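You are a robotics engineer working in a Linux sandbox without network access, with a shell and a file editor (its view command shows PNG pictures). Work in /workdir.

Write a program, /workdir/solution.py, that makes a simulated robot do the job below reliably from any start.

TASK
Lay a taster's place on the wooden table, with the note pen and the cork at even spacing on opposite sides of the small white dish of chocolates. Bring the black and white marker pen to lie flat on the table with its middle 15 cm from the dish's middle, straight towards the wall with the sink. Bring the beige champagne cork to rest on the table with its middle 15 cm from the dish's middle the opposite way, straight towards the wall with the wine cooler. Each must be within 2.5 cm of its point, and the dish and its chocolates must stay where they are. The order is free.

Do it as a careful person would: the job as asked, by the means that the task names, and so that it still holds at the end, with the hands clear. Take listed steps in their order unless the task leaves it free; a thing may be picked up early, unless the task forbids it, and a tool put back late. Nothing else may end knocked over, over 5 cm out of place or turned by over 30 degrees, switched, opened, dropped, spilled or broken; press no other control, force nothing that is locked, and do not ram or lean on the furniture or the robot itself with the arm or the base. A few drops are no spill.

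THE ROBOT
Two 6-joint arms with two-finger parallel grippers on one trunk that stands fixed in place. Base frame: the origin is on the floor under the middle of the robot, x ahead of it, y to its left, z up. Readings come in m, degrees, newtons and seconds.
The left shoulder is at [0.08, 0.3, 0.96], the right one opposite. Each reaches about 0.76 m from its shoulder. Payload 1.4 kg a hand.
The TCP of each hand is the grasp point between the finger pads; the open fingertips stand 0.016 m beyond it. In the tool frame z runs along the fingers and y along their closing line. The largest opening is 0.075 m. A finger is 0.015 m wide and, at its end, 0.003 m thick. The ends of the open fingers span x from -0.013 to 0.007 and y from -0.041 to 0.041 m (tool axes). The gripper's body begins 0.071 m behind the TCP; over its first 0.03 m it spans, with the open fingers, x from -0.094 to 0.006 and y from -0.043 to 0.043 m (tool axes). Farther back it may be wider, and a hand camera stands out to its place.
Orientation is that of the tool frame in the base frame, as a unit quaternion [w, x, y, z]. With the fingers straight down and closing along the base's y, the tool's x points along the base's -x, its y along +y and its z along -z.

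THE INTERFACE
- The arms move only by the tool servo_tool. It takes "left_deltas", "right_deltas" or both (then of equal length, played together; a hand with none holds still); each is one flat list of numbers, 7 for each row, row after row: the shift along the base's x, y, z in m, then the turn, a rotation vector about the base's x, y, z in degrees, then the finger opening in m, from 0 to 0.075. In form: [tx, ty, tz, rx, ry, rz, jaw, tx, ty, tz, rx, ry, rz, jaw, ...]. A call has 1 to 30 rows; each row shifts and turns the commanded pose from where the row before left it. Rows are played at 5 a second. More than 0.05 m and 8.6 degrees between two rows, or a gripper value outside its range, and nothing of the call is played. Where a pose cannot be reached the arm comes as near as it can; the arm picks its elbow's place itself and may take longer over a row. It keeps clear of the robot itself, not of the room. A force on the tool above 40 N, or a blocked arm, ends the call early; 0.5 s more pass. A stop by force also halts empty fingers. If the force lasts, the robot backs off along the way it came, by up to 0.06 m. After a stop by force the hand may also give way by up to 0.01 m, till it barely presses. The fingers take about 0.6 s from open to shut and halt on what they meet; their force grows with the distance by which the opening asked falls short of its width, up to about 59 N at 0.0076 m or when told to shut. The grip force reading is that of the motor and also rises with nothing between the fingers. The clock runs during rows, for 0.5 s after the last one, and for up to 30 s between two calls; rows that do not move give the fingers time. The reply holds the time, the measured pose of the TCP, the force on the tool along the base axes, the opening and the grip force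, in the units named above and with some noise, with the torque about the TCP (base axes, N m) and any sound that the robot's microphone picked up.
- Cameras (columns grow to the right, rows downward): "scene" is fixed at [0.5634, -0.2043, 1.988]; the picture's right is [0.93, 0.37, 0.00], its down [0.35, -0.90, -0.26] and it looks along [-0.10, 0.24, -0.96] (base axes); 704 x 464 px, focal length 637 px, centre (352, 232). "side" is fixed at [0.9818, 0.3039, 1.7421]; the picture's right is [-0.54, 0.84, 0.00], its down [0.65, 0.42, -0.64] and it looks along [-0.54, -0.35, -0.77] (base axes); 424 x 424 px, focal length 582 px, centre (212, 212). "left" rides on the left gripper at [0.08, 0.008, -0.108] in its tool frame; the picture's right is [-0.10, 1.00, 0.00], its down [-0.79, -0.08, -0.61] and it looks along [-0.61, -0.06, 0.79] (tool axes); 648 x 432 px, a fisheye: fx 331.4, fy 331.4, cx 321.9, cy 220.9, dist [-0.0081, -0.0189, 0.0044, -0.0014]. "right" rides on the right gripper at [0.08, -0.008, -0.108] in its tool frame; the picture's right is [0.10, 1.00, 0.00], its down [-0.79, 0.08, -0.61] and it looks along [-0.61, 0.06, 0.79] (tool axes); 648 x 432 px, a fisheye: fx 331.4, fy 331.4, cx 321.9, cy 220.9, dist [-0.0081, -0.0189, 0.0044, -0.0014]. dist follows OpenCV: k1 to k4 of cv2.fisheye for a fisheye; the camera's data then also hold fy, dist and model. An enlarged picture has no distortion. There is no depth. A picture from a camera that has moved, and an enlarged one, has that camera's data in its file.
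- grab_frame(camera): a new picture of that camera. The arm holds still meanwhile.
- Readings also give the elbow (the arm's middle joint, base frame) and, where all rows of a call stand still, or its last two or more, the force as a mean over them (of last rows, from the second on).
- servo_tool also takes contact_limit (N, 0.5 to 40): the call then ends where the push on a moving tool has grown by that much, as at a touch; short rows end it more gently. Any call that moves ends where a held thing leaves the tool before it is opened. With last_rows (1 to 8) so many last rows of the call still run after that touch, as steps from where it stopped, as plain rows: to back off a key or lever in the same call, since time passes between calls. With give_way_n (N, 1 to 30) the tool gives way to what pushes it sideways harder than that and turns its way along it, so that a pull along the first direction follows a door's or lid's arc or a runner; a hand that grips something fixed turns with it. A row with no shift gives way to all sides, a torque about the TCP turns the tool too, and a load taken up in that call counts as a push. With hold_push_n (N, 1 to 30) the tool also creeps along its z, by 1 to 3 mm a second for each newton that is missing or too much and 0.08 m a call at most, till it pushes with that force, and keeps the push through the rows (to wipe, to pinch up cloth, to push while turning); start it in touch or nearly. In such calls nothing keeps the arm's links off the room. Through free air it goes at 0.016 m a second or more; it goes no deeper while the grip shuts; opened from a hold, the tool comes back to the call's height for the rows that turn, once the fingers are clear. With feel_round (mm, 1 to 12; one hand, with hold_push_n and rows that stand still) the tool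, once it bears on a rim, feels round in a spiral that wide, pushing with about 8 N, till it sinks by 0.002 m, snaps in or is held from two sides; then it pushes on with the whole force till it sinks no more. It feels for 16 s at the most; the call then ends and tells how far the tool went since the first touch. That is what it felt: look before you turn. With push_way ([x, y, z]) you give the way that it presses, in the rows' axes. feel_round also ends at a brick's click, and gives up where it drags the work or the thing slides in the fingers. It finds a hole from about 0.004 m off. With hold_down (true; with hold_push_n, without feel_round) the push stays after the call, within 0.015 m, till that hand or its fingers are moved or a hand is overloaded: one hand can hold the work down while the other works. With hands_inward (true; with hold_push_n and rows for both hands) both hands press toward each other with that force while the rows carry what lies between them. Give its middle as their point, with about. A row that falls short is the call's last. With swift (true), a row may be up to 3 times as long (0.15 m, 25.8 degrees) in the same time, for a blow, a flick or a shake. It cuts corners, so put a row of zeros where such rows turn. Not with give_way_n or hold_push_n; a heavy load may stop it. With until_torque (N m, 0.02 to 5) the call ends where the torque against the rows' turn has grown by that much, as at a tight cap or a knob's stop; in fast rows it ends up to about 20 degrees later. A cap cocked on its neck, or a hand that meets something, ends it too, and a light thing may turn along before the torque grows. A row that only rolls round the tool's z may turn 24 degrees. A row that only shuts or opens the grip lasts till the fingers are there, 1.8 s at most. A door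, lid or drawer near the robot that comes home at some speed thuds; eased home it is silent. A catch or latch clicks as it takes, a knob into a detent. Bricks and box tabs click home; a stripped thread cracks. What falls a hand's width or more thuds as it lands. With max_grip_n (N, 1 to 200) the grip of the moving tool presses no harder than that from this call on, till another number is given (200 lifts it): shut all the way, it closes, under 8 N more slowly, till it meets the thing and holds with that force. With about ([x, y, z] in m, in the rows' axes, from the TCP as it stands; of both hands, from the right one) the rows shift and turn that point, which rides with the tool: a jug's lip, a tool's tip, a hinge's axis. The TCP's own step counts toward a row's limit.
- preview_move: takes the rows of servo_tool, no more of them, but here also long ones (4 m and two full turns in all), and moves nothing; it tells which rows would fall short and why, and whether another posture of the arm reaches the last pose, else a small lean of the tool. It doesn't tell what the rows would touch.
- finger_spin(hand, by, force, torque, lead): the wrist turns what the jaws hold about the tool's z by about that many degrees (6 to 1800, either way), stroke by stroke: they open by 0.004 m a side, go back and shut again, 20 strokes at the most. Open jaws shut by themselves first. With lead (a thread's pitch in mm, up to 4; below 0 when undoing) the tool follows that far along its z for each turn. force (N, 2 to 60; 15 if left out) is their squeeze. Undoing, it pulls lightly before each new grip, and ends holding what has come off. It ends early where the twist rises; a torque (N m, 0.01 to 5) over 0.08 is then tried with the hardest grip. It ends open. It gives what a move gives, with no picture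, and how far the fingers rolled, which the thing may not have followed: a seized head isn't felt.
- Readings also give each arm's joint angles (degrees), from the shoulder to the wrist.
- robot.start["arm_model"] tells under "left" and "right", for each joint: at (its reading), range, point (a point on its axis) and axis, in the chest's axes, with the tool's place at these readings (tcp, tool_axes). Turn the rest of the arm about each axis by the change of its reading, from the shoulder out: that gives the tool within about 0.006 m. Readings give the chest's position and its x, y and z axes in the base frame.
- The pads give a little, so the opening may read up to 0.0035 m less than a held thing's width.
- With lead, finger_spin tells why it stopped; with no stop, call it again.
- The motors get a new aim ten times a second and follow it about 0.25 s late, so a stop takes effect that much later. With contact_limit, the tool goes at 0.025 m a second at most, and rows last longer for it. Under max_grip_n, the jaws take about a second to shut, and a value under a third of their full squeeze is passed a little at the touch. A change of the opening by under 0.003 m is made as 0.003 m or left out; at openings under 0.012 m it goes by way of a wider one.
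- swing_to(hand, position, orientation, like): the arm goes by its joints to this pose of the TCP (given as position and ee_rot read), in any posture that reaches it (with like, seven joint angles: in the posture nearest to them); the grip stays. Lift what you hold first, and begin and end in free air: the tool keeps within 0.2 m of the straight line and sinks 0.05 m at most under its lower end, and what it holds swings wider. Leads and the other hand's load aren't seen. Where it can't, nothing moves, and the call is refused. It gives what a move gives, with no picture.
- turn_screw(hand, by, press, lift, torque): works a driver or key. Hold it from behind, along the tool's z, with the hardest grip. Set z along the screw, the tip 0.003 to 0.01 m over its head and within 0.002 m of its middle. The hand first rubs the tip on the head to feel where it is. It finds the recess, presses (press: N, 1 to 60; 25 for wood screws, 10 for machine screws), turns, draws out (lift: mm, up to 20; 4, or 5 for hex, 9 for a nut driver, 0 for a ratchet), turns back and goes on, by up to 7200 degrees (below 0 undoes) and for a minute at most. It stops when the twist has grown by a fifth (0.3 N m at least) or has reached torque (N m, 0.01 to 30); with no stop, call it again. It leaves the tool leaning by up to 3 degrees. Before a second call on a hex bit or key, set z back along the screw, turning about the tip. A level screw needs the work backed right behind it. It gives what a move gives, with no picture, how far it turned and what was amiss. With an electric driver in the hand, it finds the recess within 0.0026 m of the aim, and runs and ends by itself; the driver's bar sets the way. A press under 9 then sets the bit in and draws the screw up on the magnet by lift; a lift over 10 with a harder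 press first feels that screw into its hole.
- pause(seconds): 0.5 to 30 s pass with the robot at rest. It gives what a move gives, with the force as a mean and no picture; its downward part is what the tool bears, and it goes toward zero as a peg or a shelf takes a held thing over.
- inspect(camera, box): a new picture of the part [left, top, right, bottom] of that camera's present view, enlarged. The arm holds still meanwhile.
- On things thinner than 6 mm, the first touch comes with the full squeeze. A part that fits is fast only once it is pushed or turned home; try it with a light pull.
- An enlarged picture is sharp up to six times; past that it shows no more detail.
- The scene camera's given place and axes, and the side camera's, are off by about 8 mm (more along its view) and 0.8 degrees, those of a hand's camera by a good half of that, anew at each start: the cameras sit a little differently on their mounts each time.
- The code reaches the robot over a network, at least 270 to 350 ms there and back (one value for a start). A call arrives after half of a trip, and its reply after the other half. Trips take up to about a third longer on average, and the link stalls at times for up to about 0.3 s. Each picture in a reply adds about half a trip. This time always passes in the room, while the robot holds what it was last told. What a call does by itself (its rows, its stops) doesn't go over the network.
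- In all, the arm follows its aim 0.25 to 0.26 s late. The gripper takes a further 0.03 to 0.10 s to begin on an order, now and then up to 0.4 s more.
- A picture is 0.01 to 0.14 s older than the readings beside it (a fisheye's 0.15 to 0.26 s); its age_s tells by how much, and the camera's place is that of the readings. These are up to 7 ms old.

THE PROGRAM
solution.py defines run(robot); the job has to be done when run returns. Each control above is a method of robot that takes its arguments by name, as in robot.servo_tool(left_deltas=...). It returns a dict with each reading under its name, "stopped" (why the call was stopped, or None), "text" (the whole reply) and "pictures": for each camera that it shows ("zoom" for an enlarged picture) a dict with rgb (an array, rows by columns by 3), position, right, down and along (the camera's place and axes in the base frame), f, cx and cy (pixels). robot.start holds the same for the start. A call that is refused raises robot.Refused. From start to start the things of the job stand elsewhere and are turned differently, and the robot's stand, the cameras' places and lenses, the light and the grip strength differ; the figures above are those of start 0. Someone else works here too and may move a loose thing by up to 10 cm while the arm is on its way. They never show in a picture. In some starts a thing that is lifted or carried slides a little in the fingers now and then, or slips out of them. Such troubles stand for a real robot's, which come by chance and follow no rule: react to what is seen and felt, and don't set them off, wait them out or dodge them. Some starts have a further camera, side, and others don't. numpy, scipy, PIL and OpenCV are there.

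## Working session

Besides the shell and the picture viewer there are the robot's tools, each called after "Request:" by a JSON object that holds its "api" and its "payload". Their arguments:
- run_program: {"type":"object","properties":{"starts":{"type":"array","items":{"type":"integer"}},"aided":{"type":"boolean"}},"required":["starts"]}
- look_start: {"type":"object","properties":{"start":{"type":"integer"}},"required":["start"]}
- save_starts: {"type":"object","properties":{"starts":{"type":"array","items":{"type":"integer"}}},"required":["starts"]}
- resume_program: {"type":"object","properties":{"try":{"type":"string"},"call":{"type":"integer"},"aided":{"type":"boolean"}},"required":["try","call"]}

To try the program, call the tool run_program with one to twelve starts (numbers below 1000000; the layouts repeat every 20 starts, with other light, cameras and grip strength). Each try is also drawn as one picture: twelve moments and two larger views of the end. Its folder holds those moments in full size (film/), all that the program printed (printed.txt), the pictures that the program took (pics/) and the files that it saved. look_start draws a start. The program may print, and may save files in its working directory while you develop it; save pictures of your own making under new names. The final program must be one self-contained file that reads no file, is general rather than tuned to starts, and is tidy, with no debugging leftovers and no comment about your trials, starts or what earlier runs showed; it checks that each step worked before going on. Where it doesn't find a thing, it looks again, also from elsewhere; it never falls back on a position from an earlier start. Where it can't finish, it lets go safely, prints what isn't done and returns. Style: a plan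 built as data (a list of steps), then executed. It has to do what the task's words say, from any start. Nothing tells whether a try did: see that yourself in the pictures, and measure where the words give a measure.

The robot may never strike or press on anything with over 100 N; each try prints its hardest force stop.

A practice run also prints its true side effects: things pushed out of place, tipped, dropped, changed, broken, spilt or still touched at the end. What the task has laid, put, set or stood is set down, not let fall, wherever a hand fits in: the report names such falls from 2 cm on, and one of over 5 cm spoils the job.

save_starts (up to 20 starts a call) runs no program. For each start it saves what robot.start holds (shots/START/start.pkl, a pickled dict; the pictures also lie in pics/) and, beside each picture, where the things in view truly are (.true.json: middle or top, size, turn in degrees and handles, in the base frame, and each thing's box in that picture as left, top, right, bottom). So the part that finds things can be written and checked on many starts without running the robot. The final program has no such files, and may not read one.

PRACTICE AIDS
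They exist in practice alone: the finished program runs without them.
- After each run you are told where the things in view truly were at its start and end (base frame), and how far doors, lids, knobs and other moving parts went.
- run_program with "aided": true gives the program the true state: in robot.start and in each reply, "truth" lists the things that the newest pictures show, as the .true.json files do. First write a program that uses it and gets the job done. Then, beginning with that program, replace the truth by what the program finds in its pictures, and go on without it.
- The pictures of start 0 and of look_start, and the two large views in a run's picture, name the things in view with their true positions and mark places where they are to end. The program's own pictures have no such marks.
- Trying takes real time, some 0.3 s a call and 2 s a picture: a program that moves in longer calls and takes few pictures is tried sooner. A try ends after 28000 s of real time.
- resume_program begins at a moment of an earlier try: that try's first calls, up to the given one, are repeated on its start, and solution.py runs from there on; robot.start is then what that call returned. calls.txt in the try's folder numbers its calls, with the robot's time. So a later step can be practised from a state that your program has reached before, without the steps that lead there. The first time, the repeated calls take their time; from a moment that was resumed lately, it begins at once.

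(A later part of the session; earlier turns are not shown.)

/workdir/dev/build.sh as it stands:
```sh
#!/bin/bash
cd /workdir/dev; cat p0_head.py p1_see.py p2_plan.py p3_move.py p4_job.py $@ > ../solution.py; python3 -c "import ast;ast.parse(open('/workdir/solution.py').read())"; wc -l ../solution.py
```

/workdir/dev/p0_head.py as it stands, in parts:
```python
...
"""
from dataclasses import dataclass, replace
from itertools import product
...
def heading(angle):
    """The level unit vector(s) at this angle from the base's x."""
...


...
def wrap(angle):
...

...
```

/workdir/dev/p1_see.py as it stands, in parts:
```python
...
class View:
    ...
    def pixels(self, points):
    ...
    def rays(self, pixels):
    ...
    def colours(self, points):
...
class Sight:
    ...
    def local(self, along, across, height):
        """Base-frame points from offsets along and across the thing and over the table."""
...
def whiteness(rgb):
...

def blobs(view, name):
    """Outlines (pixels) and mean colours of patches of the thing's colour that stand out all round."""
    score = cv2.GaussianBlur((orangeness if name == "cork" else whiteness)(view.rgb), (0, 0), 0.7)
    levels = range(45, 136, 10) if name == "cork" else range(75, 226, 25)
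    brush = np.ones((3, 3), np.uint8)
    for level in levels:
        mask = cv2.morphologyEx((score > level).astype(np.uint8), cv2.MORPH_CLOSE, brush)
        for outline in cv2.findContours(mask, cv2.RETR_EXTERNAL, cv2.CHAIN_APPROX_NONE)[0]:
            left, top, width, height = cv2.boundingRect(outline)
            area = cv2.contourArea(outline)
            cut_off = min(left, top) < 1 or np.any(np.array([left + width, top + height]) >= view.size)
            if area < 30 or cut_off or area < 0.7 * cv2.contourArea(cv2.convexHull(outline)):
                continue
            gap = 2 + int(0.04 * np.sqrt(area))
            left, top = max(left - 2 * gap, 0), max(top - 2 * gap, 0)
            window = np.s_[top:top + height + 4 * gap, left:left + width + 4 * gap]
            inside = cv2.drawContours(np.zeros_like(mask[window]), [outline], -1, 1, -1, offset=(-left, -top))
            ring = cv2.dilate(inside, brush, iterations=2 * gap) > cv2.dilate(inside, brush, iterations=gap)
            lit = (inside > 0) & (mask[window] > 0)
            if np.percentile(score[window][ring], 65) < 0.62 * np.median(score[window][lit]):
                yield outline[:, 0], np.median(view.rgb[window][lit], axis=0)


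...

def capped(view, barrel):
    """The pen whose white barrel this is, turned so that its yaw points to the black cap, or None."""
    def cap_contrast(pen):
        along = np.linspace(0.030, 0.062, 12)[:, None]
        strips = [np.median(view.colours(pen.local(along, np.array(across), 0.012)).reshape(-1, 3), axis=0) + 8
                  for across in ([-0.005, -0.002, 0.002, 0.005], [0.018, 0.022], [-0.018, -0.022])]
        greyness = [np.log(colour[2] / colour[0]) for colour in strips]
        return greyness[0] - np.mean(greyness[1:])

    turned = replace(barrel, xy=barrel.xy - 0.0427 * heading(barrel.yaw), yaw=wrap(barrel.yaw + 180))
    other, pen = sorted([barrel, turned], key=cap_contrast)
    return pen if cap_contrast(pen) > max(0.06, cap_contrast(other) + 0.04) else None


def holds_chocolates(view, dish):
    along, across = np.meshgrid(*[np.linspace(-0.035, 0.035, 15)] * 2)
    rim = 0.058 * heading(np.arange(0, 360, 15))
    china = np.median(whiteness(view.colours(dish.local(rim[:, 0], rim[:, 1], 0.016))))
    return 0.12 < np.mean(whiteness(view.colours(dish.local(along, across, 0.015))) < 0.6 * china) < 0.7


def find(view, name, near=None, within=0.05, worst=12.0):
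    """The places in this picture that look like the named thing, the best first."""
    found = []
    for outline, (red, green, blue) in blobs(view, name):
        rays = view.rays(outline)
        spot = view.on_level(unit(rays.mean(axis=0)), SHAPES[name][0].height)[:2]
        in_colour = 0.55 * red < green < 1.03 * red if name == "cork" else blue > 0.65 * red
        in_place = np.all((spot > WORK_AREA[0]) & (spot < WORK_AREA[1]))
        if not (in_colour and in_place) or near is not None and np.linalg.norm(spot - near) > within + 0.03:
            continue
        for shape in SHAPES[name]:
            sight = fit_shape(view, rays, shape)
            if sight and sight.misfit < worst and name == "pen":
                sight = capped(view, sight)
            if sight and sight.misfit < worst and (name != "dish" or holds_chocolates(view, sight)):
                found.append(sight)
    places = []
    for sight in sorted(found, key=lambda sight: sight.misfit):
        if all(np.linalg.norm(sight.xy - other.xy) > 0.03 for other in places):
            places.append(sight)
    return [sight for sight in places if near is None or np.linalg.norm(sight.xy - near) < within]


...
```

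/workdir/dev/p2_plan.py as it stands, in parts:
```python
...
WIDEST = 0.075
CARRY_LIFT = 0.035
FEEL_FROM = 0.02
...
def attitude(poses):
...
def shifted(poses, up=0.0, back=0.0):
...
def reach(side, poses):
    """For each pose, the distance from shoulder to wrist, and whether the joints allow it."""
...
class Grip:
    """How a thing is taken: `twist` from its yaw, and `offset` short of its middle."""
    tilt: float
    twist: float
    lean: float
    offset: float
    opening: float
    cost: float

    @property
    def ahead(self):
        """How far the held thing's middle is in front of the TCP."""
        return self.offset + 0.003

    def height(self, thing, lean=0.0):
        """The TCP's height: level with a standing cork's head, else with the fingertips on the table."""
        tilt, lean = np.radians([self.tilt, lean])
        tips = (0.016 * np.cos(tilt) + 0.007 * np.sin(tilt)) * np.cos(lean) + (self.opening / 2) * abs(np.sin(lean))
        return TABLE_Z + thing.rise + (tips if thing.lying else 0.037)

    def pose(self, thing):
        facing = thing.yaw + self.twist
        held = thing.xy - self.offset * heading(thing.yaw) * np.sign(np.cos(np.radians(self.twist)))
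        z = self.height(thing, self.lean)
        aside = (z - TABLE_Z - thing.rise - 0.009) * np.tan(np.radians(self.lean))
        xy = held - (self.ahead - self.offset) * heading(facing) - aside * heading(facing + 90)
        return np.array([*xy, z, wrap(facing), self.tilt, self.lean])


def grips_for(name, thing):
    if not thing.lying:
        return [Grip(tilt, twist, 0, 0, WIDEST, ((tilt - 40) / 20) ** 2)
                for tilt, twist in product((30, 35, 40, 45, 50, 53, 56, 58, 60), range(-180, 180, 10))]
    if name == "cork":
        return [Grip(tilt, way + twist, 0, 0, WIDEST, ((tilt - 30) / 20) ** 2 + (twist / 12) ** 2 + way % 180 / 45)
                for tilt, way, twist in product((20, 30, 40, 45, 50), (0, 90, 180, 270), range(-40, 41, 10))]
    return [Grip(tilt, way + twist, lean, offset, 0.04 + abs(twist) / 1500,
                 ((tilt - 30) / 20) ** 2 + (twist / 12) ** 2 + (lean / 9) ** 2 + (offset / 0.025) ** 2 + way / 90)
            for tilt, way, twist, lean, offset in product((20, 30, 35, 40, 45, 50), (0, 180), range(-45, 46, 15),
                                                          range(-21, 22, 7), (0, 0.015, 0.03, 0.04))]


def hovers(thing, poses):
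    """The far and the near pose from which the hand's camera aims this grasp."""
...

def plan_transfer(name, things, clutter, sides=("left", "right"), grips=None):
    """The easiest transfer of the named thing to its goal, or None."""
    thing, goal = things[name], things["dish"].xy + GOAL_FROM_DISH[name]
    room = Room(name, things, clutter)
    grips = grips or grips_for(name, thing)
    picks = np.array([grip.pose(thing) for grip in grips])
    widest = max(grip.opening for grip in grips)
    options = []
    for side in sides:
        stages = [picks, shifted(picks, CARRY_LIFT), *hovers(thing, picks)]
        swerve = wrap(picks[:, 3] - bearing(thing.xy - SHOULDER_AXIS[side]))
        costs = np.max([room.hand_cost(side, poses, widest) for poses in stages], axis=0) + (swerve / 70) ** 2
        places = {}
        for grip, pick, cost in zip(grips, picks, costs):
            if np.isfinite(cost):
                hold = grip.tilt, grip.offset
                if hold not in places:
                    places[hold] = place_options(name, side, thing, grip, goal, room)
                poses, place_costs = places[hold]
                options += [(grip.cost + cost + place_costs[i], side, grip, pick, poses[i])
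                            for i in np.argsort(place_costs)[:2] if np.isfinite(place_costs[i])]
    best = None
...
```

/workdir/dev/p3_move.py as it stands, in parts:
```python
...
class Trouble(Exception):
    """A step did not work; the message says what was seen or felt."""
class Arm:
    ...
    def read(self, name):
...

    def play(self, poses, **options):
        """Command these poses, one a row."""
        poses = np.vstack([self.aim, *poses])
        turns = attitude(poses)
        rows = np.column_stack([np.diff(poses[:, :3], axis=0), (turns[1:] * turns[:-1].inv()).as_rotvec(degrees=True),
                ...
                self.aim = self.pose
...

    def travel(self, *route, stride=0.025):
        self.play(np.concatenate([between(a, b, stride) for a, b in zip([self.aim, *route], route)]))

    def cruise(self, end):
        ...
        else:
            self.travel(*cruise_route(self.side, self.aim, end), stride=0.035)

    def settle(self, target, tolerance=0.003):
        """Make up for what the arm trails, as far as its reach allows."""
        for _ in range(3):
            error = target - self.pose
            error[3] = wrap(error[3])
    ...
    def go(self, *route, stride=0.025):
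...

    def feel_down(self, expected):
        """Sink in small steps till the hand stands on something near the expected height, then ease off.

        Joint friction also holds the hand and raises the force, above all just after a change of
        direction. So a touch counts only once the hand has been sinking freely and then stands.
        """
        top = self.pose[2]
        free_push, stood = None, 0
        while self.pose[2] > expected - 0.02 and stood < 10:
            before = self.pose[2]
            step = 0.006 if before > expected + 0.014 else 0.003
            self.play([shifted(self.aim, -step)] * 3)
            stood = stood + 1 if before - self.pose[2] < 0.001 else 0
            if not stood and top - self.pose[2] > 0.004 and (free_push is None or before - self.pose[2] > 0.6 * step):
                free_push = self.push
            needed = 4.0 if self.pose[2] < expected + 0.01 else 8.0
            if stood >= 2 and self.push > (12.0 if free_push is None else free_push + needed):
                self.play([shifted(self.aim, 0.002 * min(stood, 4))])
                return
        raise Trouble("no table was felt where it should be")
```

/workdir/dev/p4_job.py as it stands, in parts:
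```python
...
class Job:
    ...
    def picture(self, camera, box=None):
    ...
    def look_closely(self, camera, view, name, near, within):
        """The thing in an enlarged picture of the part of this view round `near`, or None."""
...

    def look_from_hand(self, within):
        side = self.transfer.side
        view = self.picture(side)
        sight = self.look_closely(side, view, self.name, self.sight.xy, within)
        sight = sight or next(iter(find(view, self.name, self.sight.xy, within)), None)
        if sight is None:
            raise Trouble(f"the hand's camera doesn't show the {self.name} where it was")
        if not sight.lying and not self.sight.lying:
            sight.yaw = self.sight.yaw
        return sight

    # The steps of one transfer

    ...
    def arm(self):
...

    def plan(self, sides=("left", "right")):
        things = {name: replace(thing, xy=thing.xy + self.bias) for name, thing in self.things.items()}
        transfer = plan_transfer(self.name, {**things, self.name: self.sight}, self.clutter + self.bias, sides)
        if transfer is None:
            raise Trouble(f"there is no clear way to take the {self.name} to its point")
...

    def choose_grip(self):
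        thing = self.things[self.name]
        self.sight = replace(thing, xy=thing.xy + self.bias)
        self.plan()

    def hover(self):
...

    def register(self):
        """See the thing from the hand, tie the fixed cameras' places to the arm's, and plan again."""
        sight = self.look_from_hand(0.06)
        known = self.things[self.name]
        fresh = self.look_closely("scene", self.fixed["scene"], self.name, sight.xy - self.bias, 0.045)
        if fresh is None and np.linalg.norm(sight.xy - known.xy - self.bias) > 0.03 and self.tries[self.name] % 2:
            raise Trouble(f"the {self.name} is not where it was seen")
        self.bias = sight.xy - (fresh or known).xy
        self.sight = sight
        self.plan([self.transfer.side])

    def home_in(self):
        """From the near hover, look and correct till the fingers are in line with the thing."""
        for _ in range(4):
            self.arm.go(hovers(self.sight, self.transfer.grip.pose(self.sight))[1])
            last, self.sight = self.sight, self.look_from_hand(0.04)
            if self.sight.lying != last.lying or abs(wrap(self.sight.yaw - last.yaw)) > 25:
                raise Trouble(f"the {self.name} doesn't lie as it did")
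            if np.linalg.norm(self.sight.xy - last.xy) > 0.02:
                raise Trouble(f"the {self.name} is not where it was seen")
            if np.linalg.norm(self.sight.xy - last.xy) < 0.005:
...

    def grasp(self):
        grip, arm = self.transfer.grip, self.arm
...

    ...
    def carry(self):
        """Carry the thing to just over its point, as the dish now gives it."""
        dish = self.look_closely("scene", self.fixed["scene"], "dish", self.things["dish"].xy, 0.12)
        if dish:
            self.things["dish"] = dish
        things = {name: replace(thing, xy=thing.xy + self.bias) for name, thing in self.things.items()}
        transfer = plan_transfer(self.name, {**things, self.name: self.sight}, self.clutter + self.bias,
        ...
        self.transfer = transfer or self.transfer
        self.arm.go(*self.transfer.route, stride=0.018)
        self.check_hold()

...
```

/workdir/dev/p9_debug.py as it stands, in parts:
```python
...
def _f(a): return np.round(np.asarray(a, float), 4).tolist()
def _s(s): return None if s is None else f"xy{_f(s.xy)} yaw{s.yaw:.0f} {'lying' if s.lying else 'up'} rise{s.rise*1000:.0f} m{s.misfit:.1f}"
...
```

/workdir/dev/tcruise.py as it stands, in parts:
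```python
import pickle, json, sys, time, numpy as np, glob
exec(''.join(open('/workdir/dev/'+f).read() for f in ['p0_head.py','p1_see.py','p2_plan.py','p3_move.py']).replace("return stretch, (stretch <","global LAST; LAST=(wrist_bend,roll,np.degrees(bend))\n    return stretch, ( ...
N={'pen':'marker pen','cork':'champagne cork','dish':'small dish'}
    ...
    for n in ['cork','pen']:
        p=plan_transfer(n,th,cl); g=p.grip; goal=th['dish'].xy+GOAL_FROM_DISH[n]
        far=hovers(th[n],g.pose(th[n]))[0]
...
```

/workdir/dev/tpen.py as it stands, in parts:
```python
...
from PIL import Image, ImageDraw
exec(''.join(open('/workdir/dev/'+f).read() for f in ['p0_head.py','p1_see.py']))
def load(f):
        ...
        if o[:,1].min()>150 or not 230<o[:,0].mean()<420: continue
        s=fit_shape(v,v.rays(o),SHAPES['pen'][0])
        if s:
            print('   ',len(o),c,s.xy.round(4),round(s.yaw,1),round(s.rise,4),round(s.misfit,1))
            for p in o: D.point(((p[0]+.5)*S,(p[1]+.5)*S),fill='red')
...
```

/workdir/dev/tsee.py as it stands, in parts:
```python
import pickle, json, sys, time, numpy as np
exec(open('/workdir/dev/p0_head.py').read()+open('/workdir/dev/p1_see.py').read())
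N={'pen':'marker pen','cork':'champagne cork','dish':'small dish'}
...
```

View /tmp/a.png

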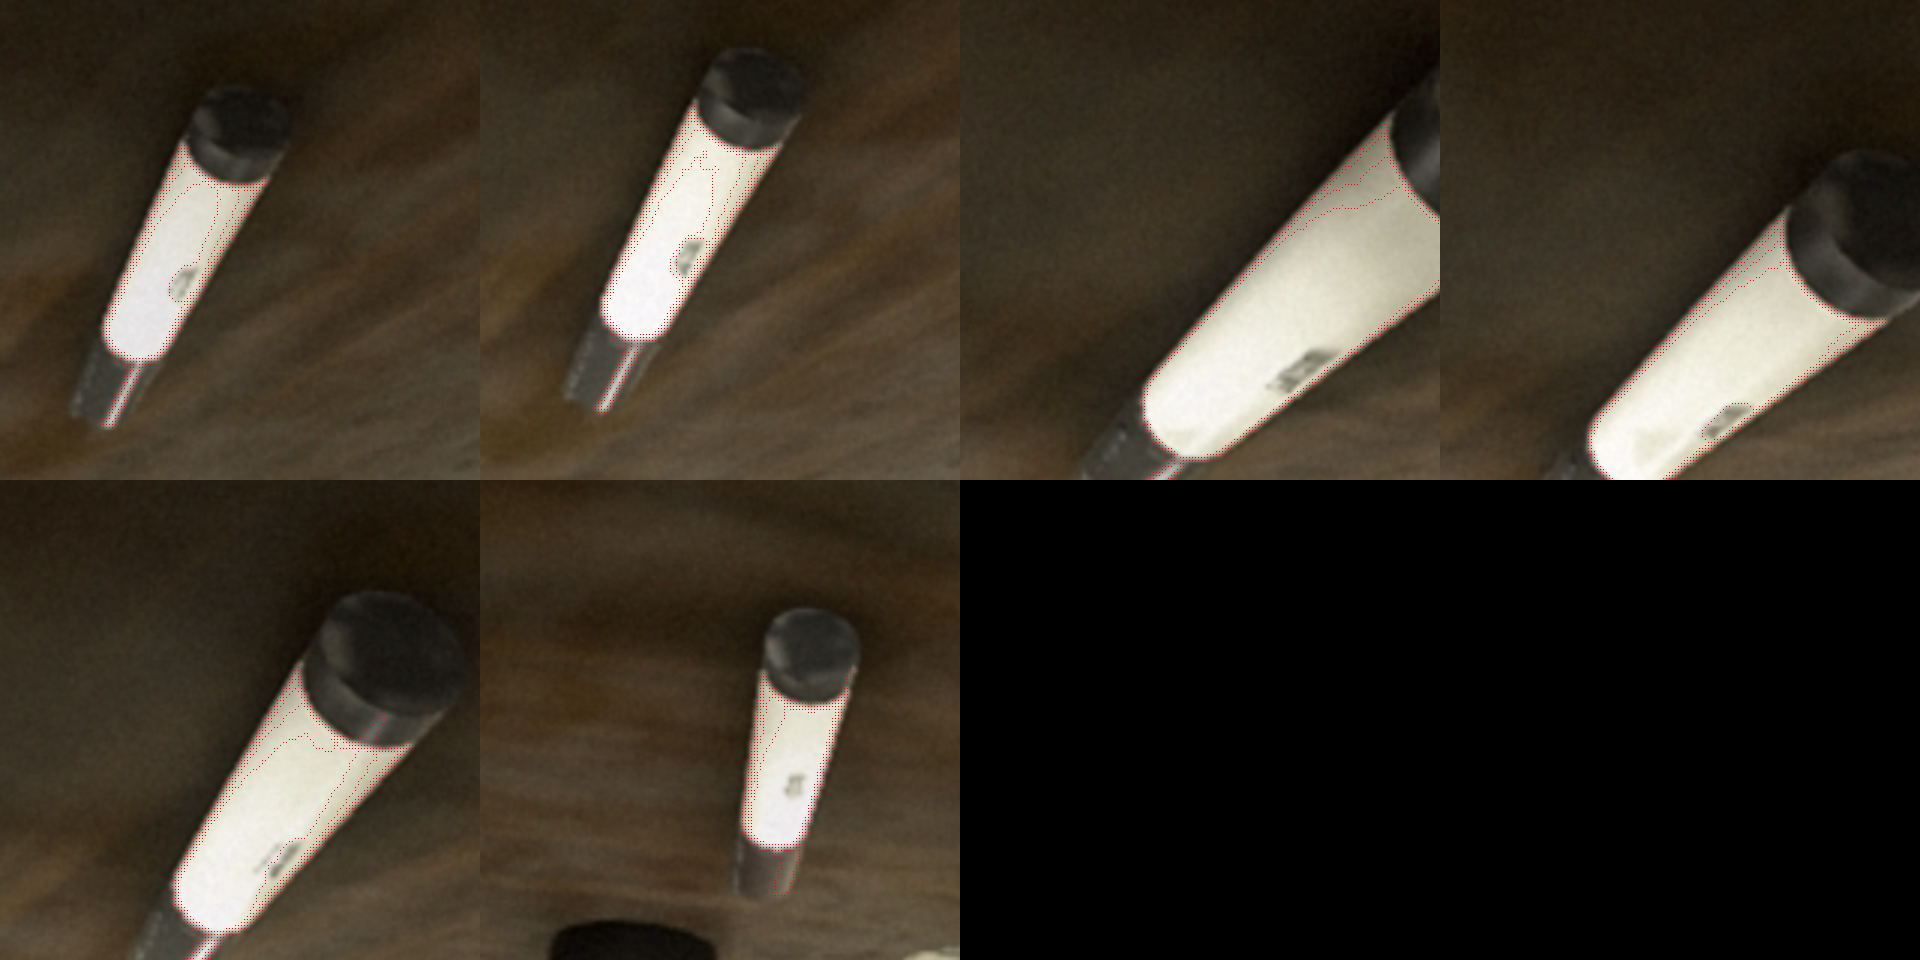

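```bash
cd /workdir; cat > /tmp/cal.py <<'E'
import sys; sys.path.insert(0,'/workdir/dev')
from tpen import *
from scipy.ndimage import map_coordinates, distance_transform_edt as edt
fs=[f'runs/008_start0/pics/{k}_right.png' for k in ('055','075','063','082','089')]
V=[load(f) for f in fs]
SD=[]
for v in V:
    w=cv2.resize(cv2.GaussianBlur(whiteness(v.rgb),(0,0),0.5),None,fx=4,fy=4,interpolation=cv2.INTER_CUBIC)
    loc=cv2.dilate(w,np.ones((17,17))); m=(w>np.maximum(0.5*(loc+45),85))
    SD.append((edt(~m)-edt(m))/4)
def outline(v,p):
    x,y,z,yaw,pitch,r,L,rx,ry=p[:9]
    R=Rotation.from_rotvec([rx,ry,0])
    ax=np.array([np.cos(yaw),np.sin(yaw),0]); 
    c=np.array([x,y,z]); 
    c=R.apply(c-v.pivot)+v.pivot; ax=R.apply(ax)
    to=v.position-c; n=to-ax*(to@ax); d=np.linalg.norm(n); n/=d; s=np.cross(ax,n)
    a=np.arccos(r/d)
    P=[c+t*L*ax+r*(np.cos(a)*n+sg*np.sin(a)*s) for t in np.linspace(0.1,0.9,8) for sg in(-1,1)]
    P+=[c+t*L*ax+r*(np.cos(b)*n+np.sin(b)*s) for t in (0,1) for b in np.linspace(-.8*a,.8*a,9)]
    return v.pixels(np.array(P))
def res(p):
    out=[]
    for v,sd in zip(V,SD):
        q=(outline(v,p)+0.5)*4-0.5
        out.append(map_coordinates(sd,[q[:,1],q[:,0]],order=1)-p[9])
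    return np.concatenate(out+[p[7:9]/0.06])
p=np.array([0.538-0.0597*.342-0.003,-0.137+0.0597*.94-0.003,0.932,np.radians(-73),0,0.0083,0.077,0,0,0])
f=least_squares(res,p,x_scale=[.001]*3+[.02,.02,.0003,.002,.02,.02,.5],loss='soft_l1',diff_step=None)
np.set_printoptions(precision=4,suppress=True)
print(f.x,np.degrees(f.x[[3,7,8]]),f.cost,np.abs(f.fun).mean())
print('centre',f.x[:2]+0.0597*np.array([np.cos(f.x[3]),np.sin(f.x[3])]))
E
python3 /tmp/cal.py
```

```text
[ 0.5219 -0.0881  0.9223 -1.1737  0.3946  0.0089  0.1229  0.0328  0.0383
  1.8656] [-67.2491   1.8821   2.1955] 251.45154005067903 2.04930878519166
centre [ 0.5449 -0.1432]
```

```bash
cd /workdir; cat >> /tmp/cal.py <<'E'
VV,SS=V,SD
for k in range(5):
    V,SD=[VV[k]],[SS[k]]
    best=None
    for dy in (-.006,0,.006):
      for dz in (-.004,0,.004):
        p=np.array([0.519,-0.085+dy,0.932+dz,np.radians(-73),0,0.0085,0.077,0,0,0])
        f=least_squares(lambda p:np.r_[res(p),(p[5]-.0085)*1e5,p[9]*2],p,x_scale=[.001]*3+[.02,.02,.0003,.002,.02,.02,.5],loss='soft_l1')
        if best is None or f.cost<best.cost: best=f
    f=best
    print(k,f.x,np.degrees(f.x[[3,7,8]]),round(f.cost,1), 'centre',f.x[:2]+0.0597*np.array([np.cos(f.x[3]),np.sin(f.x[3])]))
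V,SD=VV,SS
f=least_squares(res,f.x,x_scale=[.001]*3+[.02,.02,.0003,.002,.02,.02,.5],loss='soft_l1')
print(f.x,np.degrees(f.x[[3,7,8]]),f.cost,np.abs(f.fun).mean())
E
python3 /tmp/cal.py
```

```text
[ 0.5219 -0.0881  0.9223 -1.1737  0.3946  0.0089  0.1229  0.0328  0.0383
  1.8656] [-67.2491   1.8821   2.1955] 251.45154005067903 2.04930878519166
centre [ 0.5449 -0.1432]
0 [ 0.8942 -0.1399  0.2963  0.8413 -0.      0.0085  1.6205  0.     -0.
 -0.    ] [48.202  0.    -0.   ] 0.0 centre [ 0.934  -0.0954]
1 [ 0.5865  0.3645  0.4359  1.0417  0.      0.0085  1.7362 -0.     -0.
 -0.    ] [59.6875 -0.     -0.    ] 0.0 centre [0.6167 0.4161]
2 [ 0.6201  0.4863  0.5665  0.7109  0.      0.0085  1.7075 -0.      0.
  0.    ] [40.73 -0.    0.  ] 0.0 centre [0.6653 0.5253]
3 [ 0.5268 -0.0936  0.9209 -1.216  -0.2533  0.0085  0.0778  0.0089  0.0032
 -0.4194] [-69.6714   0.5093   0.1857] 2.3 centre [ 0.5475 -0.1496]
4 [ 0.5225 -0.0899  0.9223 -1.2206 -0.0091  0.0085  0.0752  0.0008  0.0003
  0.2522] [-69.9357   0.0465   0.0159] 1.4 centre [ 0.5429 -0.146 ]
[ 0.5215 -0.0896  0.924  -1.1929 -0.0591  0.0077  0.077   0.0243  0.0333
 -1.0956] [-68.3502   1.3937   1.91  ] 23.896244471007282 0.4478025167657026
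```

```bash
cd /workdir; cat dev/tsee.py; python3 - <<'E'
p=open('dev/p1_see.py').read()
p=p.replace('''def blobs(view, name):''','''def trimmed(outline):
    """The outline without thin streaks at its ends, such as a glint on the pen's cap."""
    across, along = np.linalg.eigh(np.cov(outline.T))[1].T @ outline.T
    same_slice = np.abs(along[:, None] - along) < 1.0
    widths = np.where(same_slice, across, -np.inf).max(axis=1) - np.where(same_slice, across, np.inf).min(axis=1)
    body = along[widths > 0.4 * np.percentile(widths, 75)]
    return outline[(along > body.min() - 1) & (along < body.max() + 1)]


def blobs(view, name):''')
p=p.replace('''            if np.percentile(score[window][ring], 65) < 0.62 * np.median(score[window][lit]):
                yield outline[:, 0], np.median(view.rgb[window][lit], axis=0)
''','''            strength = np.median(score[window][lit])
            if np.percentile(score[window][ring], 65) < 0.62 * strength and (name != "pen" or level < 0.66 * strength):
                yield outline[:, 0], np.median(view.rgb[window][lit], axis=0)
''')
p=p.replace('''        rays = view.rays(outline)
        spot''','''        rays = view.rays(trimmed(outline) if name == "pen" else outline)
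        spot''')
open('dev/p1_see.py','w').write(p)
p=open('dev/tpen.py').read()
p=p.replace("        s=fit_shape","        o=trimmed(o); s=fit_shape").replace("s.xy.round(4)","(s.xy-0.0427*heading(s.yaw)).round(4)")
open('dev/tpen.py','w').write(p)
E
python3 dev/tpen.py runs/008_start0/pics/{055,075,063,082,089,138}_right.png
```

```text
import pickle, json, sys, time, numpy as np
exec(open('/workdir/dev/p0_head.py').read()+open('/workdir/dev/p1_see.py').read())
N={'pen':'marker pen','cork':'champagne cork','dish':'small dish'}
cam=sys.argv[1]
rel=[]
for s in range(int(sys.argv[2]),int(sys.argv[3])):
    d=pickle.load(open(f'/workdir/shots/{s}/start.pkl','rb'))
    if cam not in d['pictures']: print(s,'no',cam); continue
    T={o['name']:o for o in json.load(open(f'/workdir/shots/{s}/pics/000_scene.true.json'))['things']}
    v=View(d['pictures'][cam]); line=f'{s:2d}'; t=time.time(); E={}
    for n in N:
        f=find(v,n,worst=40); tr=np.array(T[N[n]]['centre'][:2])
        if not f: line+=f' | {n} NONE'; continue
        e=(f[0].xy-tr)*1000; E[n]=e
        line+=f' | {n} {e[0]:4.0f} {e[1]:4.0f} m{f[0].misfit:4.1f}'+(f' y{f[0].yaw:4.0f}' if f[0].lying else '')+''.join(f' [{g.misfit:.0f}]' for g in f[1:3])
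    if len(E)==3: rel.append([*E['dish'],*(E['pen']-E['dish']),*(E['cork']-E['dish'])])
    print(line,f'{time.time()-t:.1f}s')
rel=np.array(rel); print('mean',rel.mean(0).round(1),'std',rel.std(0).round(1),'max',abs(rel).max(0).round(1))
runs/008_start0/pics/055_right.png tcp [ 0.5005 -0.0843  1.0055]
    174 [219. 217. 203.] [ 0.5362 -0.1429] 112.0 -0.0027 1.6
    171 [221. 219. 205.] [ 0.5392 -0.1468] 112.0 -0.0049 1.4
    164 [222. 220. 207.] [ 0.5414 -0.1501] 112.1 -0.0064 1.8
runs/008_start0/pics/075_right.png tcp [ 0.5019 -0.0944  1.0061]
    182 [238. 236. 221.] [ 0.5368 -0.1427] 112.0 -0.0032 2.0
    179 [239. 237. 224.] [ 0.5396 -0.1465] 112.3 -0.0043 1.6
    176 [240. 238. 226.] [ 0.5414 -0.1493] 112.3 -0.0058 2.0
runs/008_start0/pics/063_right.png tcp [ 0.5391 -0.1488  0.958 ]
    274 [205. 202. 180.] [ 0.5416 -0.1464] 111.7 -0.004 1.6
    266 [208. 205. 183.] [ 0.5481 -0.1511] 110.7 -0.0068 1.2
runs/008_start0/pics/082_right.png tcp [ 0.5332 -0.1316  0.9573]
    225 [225. 222. 202.] [ 0.5392 -0.1434] 112.3 -0.0024 2.6
    224 [227. 224. 205.] [ 0.5466 -0.1497] 111.1 -0.0057 1.3
    217 [229. 226. 207.] [ 0.5498 -0.1528] 110.8 -0.0071 1.6
runs/008_start0/pics/089_right.png tcp [ 0.5269 -0.1248  0.9661]
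    210 [225. 223. 205.] [ 0.5385 -0.1428] 111.5 -0.0027 1.9
    199 [227. 225. 208.] [ 0.5392 -0.1431] 111.8 -0.0026 2.1
    189 [228. 226. 209.] [ 0.5407 -0.1454] 111.9 -0.0036 2.3
runs/008_start0/pics/138_right.png tcp [ 0.6013 -0.1537  1.0064]
    158 [227. 224. 208.] [ 0.681  -0.1253] -167.6 -0.0029 3.3
    150 [229. 226. 210.] [ 0.6867 -0.1263] -168.5 -0.0031 0.8
    139 [230. 227. 212.] [ 0.6923 -0.1251] -168.3 -0.004 1.0
```

```bash
cd /workdir/dev; python3 - <<'E'
p=open('p0_head.py').read()
p=p.replace('from dataclasses','import re\nfrom dataclasses')
open('p0_head.py','w').write(p)

p=open('p1_see.py').read()
a=p.index('def capped('); b=p.index('def holds_chocolates')
p=p[:a]+'''def capped(view, barrel, known_yaw):
    """The pen whose white barrel this is, turned so that its yaw points to the black cap, or None."""
    def cap_contrast(pen):
        along = np.linspace(0.030, 0.062, 12)[:, None]
        strips = [np.median(view.colours(pen.local(along, np.array(across), 0.012)).reshape(-1, 3), axis=0) + 8
                  for across in ([-0.005, -0.002, 0.002, 0.005], [0.018, 0.022], [-0.018, -0.022])]
        greyness = [np.log(colour[2] / colour[0]) for colour in strips]
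        return greyness[0] - np.mean(greyness[1:])

    turned = replace(barrel, xy=barrel.xy - 0.0427 * heading(barrel.yaw), yaw=wrap(barrel.yaw + 180))
    if known_yaw is not None:
        return barrel if abs(wrap(barrel.yaw - known_yaw)) < 90 else turned
    other, pen = sorted([barrel, turned], key=cap_contrast)
    return pen if cap_contrast(pen) > max(0.06, cap_contrast(other) + 0.04) else None


'''+p[b:]
p=p.replace("within=0.05, worst=12.0):","within=0.05, worst=12.0, known_yaw=None):").replace("capped(view, sight)","capped(view, sight, known_yaw)")
open('p1_see.py','w').write(p)

p=open('p2_plan.py').read()
p=p.replace("CARRY_LIFT = 0.035","CARRY_LIFT = 0.03")
p=p.replace("0.04 + abs(twist) / 1500","0.048 + abs(twist) / 1500")
p=p.replace('''sides=("left", "right"), grips=None):
    """The easiest transfer of the named thing to its goal, or None."""''','''sides, held_by=None):
    """The easiest transfer of the named thing to its goal, or None. `held_by` is a grip already taken."""''')
p=p.replace("grips = grips or grips_for(name, thing)","grips = [held_by] if held_by else grips_for(name, thing)")
p=p.replace("for grip, pick, cost in zip(grips, picks, costs):","for grip, pick, cost in zip(grips, picks, [0.0] if held_by else costs):")
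open('p2_plan.py','w').write(p)

p=open('p3_move.py').read()
a=p.index('    def play('); b=p.index('    def travel(')
p=p[:a]+'''    @property
    def lag(self):
        return self.pose[:3] - self.aim[:3]

    def play(self, poses, **options):
        """Command these poses, one a row. A row that falls only a little short is passed over."""
        while len(poses):
            batch = np.vstack([self.aim, *poses[:30]])
            turns = (attitude(batch[1:]) * attitude(batch[:-1]).inv()).as_rotvec(degrees=True)
            rows = np.column_stack([np.diff(batch[:, :3], axis=0), turns, np.full(len(turns), self.jaw)])
            self.reading = self.robot.servo_tool(**{f"{self.side}_deltas": rows.round(6).ravel().tolist()}, **options)
            short = re.search(r"out of reach.*?row (\\d+)", self.reading["text"])
            played = int(short[1]) if short else len(rows)
            self.aim, poses = batch[played], poses[played:]
            if self.reading["stopped"] or short and np.linalg.norm(self.lag) > 0.025:
                self.aim = self.pose
                raise Trouble(self.reading["stopped"] or f"the {self.side} hand can't reach its aim")

'''+p[b:]
p=p.replace('''stride=0.035)

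    def settle''','''stride=0.035)
        if np.linalg.norm(self.lag) > 0.014:
            self.aim = self.pose
            self.travel(end)

    def settle''')
a=p.index('    def feel_down(')
p=p[:a]+'''    def feel_down(self, expected):
        """Sink in small steps till the hand stands on something near the expected height, then ease off.

        Joint friction also holds the hand and raises the force, above all just after a change of
        direction. So a touch is judged against the lag and the force of the last freely sinking step.
        """
        top = self.pose[2]
        free_lag, free_push = self.lag[2] + 0.015, self.push + 5.0
        while self.pose[2] > expected - 0.02:
            before = self.pose[2]
            step = 0.006 if before > expected + 0.014 else 0.003
            self.play([shifted(self.aim, -step)] * 3)
            if before - self.pose[2] > 0.5 * step and top - self.pose[2] > 0.004:
                free_lag, free_push = self.lag[2], self.push
            pressed = self.lag[2] - free_lag
            needed = 0.0045 if self.pose[2] < expected + 0.01 else 0.012
            if pressed > needed + (0 if self.push > free_push + 1.2 else 0.005):
                self.play([shifted(self.aim, pressed)])
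                return
        raise Trouble("no table was felt where it should be")


'''
open('p3_move.py','w').write(p)

p=open('p4_job.py').read()
a=p.index('    def look_from_hand('); b=p.index('    # The steps of one transfer')
p=p[:a]+'''    def look_from_hand(self, within):
        """See the thing in work from the hand's camera; it has to lie much as it was last seen."""
        last = self.sight
        for _ in range(2):
            for sight in find(self.picture(self.transfer.side), self.name, last.xy, within, known_yaw=last.yaw):
                sight.yaw = sight.yaw if sight.lying else last.yaw
                if sight.lying == last.lying and abs(wrap(sight.yaw - last.yaw)) < 25:
                    self.sight = sight
                    return sight.xy - last.xy
        raise Trouble(f"the hand's camera doesn't show the {self.name} as it was seen before")

'''+p[b:]
a=p.index('    def plan(self'); b=p.index('    def choose_grip(')
p=p[:a]+'''    def plan(self, sides, held_by=None):
        things = {name: replace(thing, xy=thing.xy + self.bias) for name, thing in self.things.items()}
        transfer = plan_transfer(self.name, {**things, self.name: self.sight}, self.clutter + self.bias, sides, held_by)
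        if transfer is None:
            raise Trouble(f"there is no clear way to take the {self.name} to its point")
        self.transfer = transfer

'''+p[b:]
p=p.replace("        self.plan()\n","        self.plan(list(self.arms))\n")
a=p.index('    def register('); b=p.index('    def grasp(')
p=p[:a]+'''    def register(self):
        """See the thing from the hand, tie the fixed cameras' places to the arm's, and plan again."""
        shift = self.look_from_hand(0.06)
        fresh = self.look_closely("scene", self.fixed["scene"], self.name, self.sight.xy - self.bias, 0.045)
        if fresh is None and np.linalg.norm(shift) > 0.03 and self.tries[self.name] % 2:
            raise Trouble(f"the {self.name} is not where it was seen")
        self.bias = self.sight.xy - (fresh or self.things[self.name]).xy
        self.plan([self.transfer.side])

    def home_in(self):
        """From the near hover, look and correct till the fingers are in line with the thing."""
        for _ in range(4):
            self.arm.go(hovers(self.sight, self.transfer.grip.pose(self.sight))[1])
            shift = self.look_from_hand(0.02)
            self.bias = self.bias + shift
            if np.linalg.norm(shift) < 0.01 and abs(shift @ heading(self.arm.pose[3] + 90)) < 0.005:
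                return
        raise Trouble(f"the hand doesn't come in line with the {self.name}")

'''+p[b:]
a=p.index('        things = {name: replace(thing, xy=thing.xy + self.bias) for name, thing in self.things.items()}\n        transfer = plan_transfer(self.name, {**things, self.name: self.sight}, self.clutter + self.bias,\n'); b=p.index('        self.arm.go(*self.transfer.route')
p=p[:a]+'''        self.plan([self.transfer.side], self.transfer.grip)
'''+p[b:]
p=p.replace('''        dish = self.look_closely("scene", self.fixed["scene"], "dish", self.things["dish"].xy, 0.12)
        if dish:
            self.things["dish"] = dish
''','''        dish = self.things["dish"]
        self.things["dish"] = self.look_closely("scene", self.fixed["scene"], "dish", dish.xy, 0.12) or dish
''')
open('p4_job.py','w').write(p)

p=open('p9_debug.py').read()
p+='''_lh = Job.look_from_hand
def lh(self, within):
    try: return _lh(self, within)
    finally: print('   hand', self.name, _s(self.sight), 'bias', _f(self.bias))
Job.look_from_hand = lh
'''
open('p9_debug.py','w').write(p)
E
sed -i "s/plan_transfer(n,th,cl)/plan_transfer(n,th,cl,('left','right'))/" tplan.py tcruise.py
./build.sh p9_debug.py; python3 tsee.py scene 0 40 | cut -c1-170
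```

```text
919 ../solution.py
 0 | pen    7    2 m 1.6 y -70 | cork    5    5 m 4.1 [14] [15] | dish    7    2 m 1.5 0.4s
 1 | pen   -1  -10 m 0.8 y -70 | cork   -0   -9 m 0.8 [9] [9] | dish   -3  -10 m 1.0 0.5s
 2 | pen   -3   17 m 1.4 y -71 | cork   -2   15 m 1.1 [6] [11] | dish   -5   18 m 0.7 0.6s
 3 | pen    1    1 m 7.2 y -69 | cork   -4    1 m 5.2 [8] [8] | dish   -3    4 m 1.0 0.7s
 4 | pen    8    1 m 2.8 y -69 | cork    4   -0 m 1.6 [7] [10] | dish    2    1 m 1.0 0.5s
 5 | pen    0  -13 m 1.9 y -70 | cork   -4  -16 m 4.9 [14] [15] | dish   -3  -14 m 0.7 0.5s
 6 | pen    2    2 m 1.4 y -70 | cork    2    5 m 1.5 [9] [13] | dish    1    3 m 1.1 0.4s
 7 | pen  -14    1 m 1.0 y -70 | cork  -17    5 m 1.8 [16] [17] | dish  -15    4 m 1.3 0.6s
 8 | pen   11    0 m 3.8 y -70 | cork   13    6 m 0.9 [8] [12] | dish   14    3 m 1.4 0.5s
 9 | pen    9   -2 m 1.0 y -69 | cork    6   -6 m 0.9 [9] [12] | dish    4   -4 m 0.7 0.4s
10 | pen   -1    2 m 4.6 y -71 | cork   -2    4 m 3.1 [8] [9] | dish   -1    3 m 0.8 0.7s
11 | pen   17  -15 m 1.2 y -71 | cork   14  -13 m 2.0 [6] [7] | dish   15  -12 m 0.8 0.5s
12 | pen   -1    4 m 2.2 y -71 | cork   -0    9 m 3.3 | dish   -0    5 m 0.9 0.2s
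13 | pen   12    1 m 1.6 y -70 | cork   10    8 m 2.7 [10] [10] | dish   15    5 m 1.3 0.6s
14 | pen   -2   27 m 3.3 y -70 | cork   -3   29 m 3.0 [15] [16] | dish   -2   25 m 1.4 0.5s
15 | pen   19   19 m 7.2 y -71 | cork   20   21 m 1.5 [11] | dish   20   18 m 0.9 0.3s
16 | pen   14   14 m 1.8 y -71 | cork   15   15 m 0.6 [10] [12] | dish   14   15 m 1.2 0.5s
17 | pen   -1  -14 m 0.8 y -70 | cork   -4  -14 m 0.5 | dish   -3  -13 m 0.6 0.2s
18 | pen    1   14 m 1.7 y -70 | cork    0   18 m 3.0 [9] [9] | dish    0   16 m 1.4 0.7s
19 | pen  -20  -16 m 1.6 y -70 | cork  -22  -13 m 0.7 [5] [6] | dish  -21  -14 m 1.1 0.7s
20 | pen   -2   -1 m 1.7 y -69 | cork   -5   -1 m 0.6 | dish   -6    1 m 0.8 0.2s
21 | pen    2   -4 m 1.7 y -70 | cork   -2   -4 m 0.5 | dish    0   -2 m 0.9 0.2s
22 | pen   -4  -20 m 2.7 y -70 | cork   -9  -19 m 3.8 | dish   -6  -16 m 1.0 0.2s
23 | pen   21   -8 m 7.0 y -70 | cork   17  -10 m 3.8 | dish   17   -8 m 1.1 0.2s
24 | pen  -13    4 m 4.7 y -70 | cork  -15    2 m 3.5 [12] [14] | dish  -17    1 m 0.7 0.3s
25 | pen  -10    7 m 3.4 y -71 | cork   -8    7 m 1.7 [9] [9] | dish  -12    4 m 0.6 0.4s
26 | pen   11    6 m 0.9 y -69 | cork    7    6 m 2.7 [12] [15] | dish    7    7 m 0.8 0.6s
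27 | pen   11   18 m 4.7 y -71 | cork   14   24 m 3.9 [16] | dish   12   18 m 1.2 0.3s
28 | pen   -8   14 m 3.3 y -71 | cork   -7   20 m 4.5 [10] [11] | dish   -5   14 m 1.5 0.6s
29 | pen  -10    4 m 1.8 y -71 | cork  -11   13 m 2.3 [13] [15] | dish   -9    7 m 1.1 0.4s
30 | pen   16   -8 m 3.2 y -70 | cork   11   -9 m 4.1 | dish   12   -6 m 0.9 0.2s
31 | pen    1    9 m 6.9 y -70 | cork   -0   10 m 0.9 [8] [10] | dish   -0   11 m 1.3 0.5s
32 | pen    7   -2 m 0.4 y -70 | cork    4   -4 m 1.5 [12] | dish    3   -2 m 0.7 0.3s
33 | pen   15   -8 m 5.1 y -71 | cork   14   -4 m 4.6 [13] [15] | dish   17   -7 m 1.1 0.5s
34 | pen    6  -11 m 3.5 y -69 | cork    2   -9 m 1.9 [6] [9] | dish    3   -9 m 1.7 0.6s
35 | pen   -9    8 m 7.5 y -70 | cork  -13   11 m 4.8 | dish   -9    9 m 0.7 0.2s
36 | pen   10  -11 m 2.4 y -70 | cork    8   -6 m 0.7 [4] [7] | dish   10   -8 m 1.6 0.4s
37 | pen   12  -14 m 1.6 y -71 | cork   16  -12 m 1.4 [7] [9] | dish   13  -15 m 0.8 0.5s
38 | pen   11   -2 m 6.2 y -70 | cork    9    0 m 2.2 [6] [8] | dish   10   -0 m 1.0 0.6s
39 | pen    4    2 m 1.4 y -70 | cork    1    3 m 1.5 [12] [13] | dish    1    5 m 0.8 0.6s
mean [ 2.   1.5  1.2 -1.1 -0.4  0.7] std [ 9.9 10.2  2.2  1.7  1.9  2.6] max [20.6 25.3  6.1  4.2  4.7  6.3]
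```

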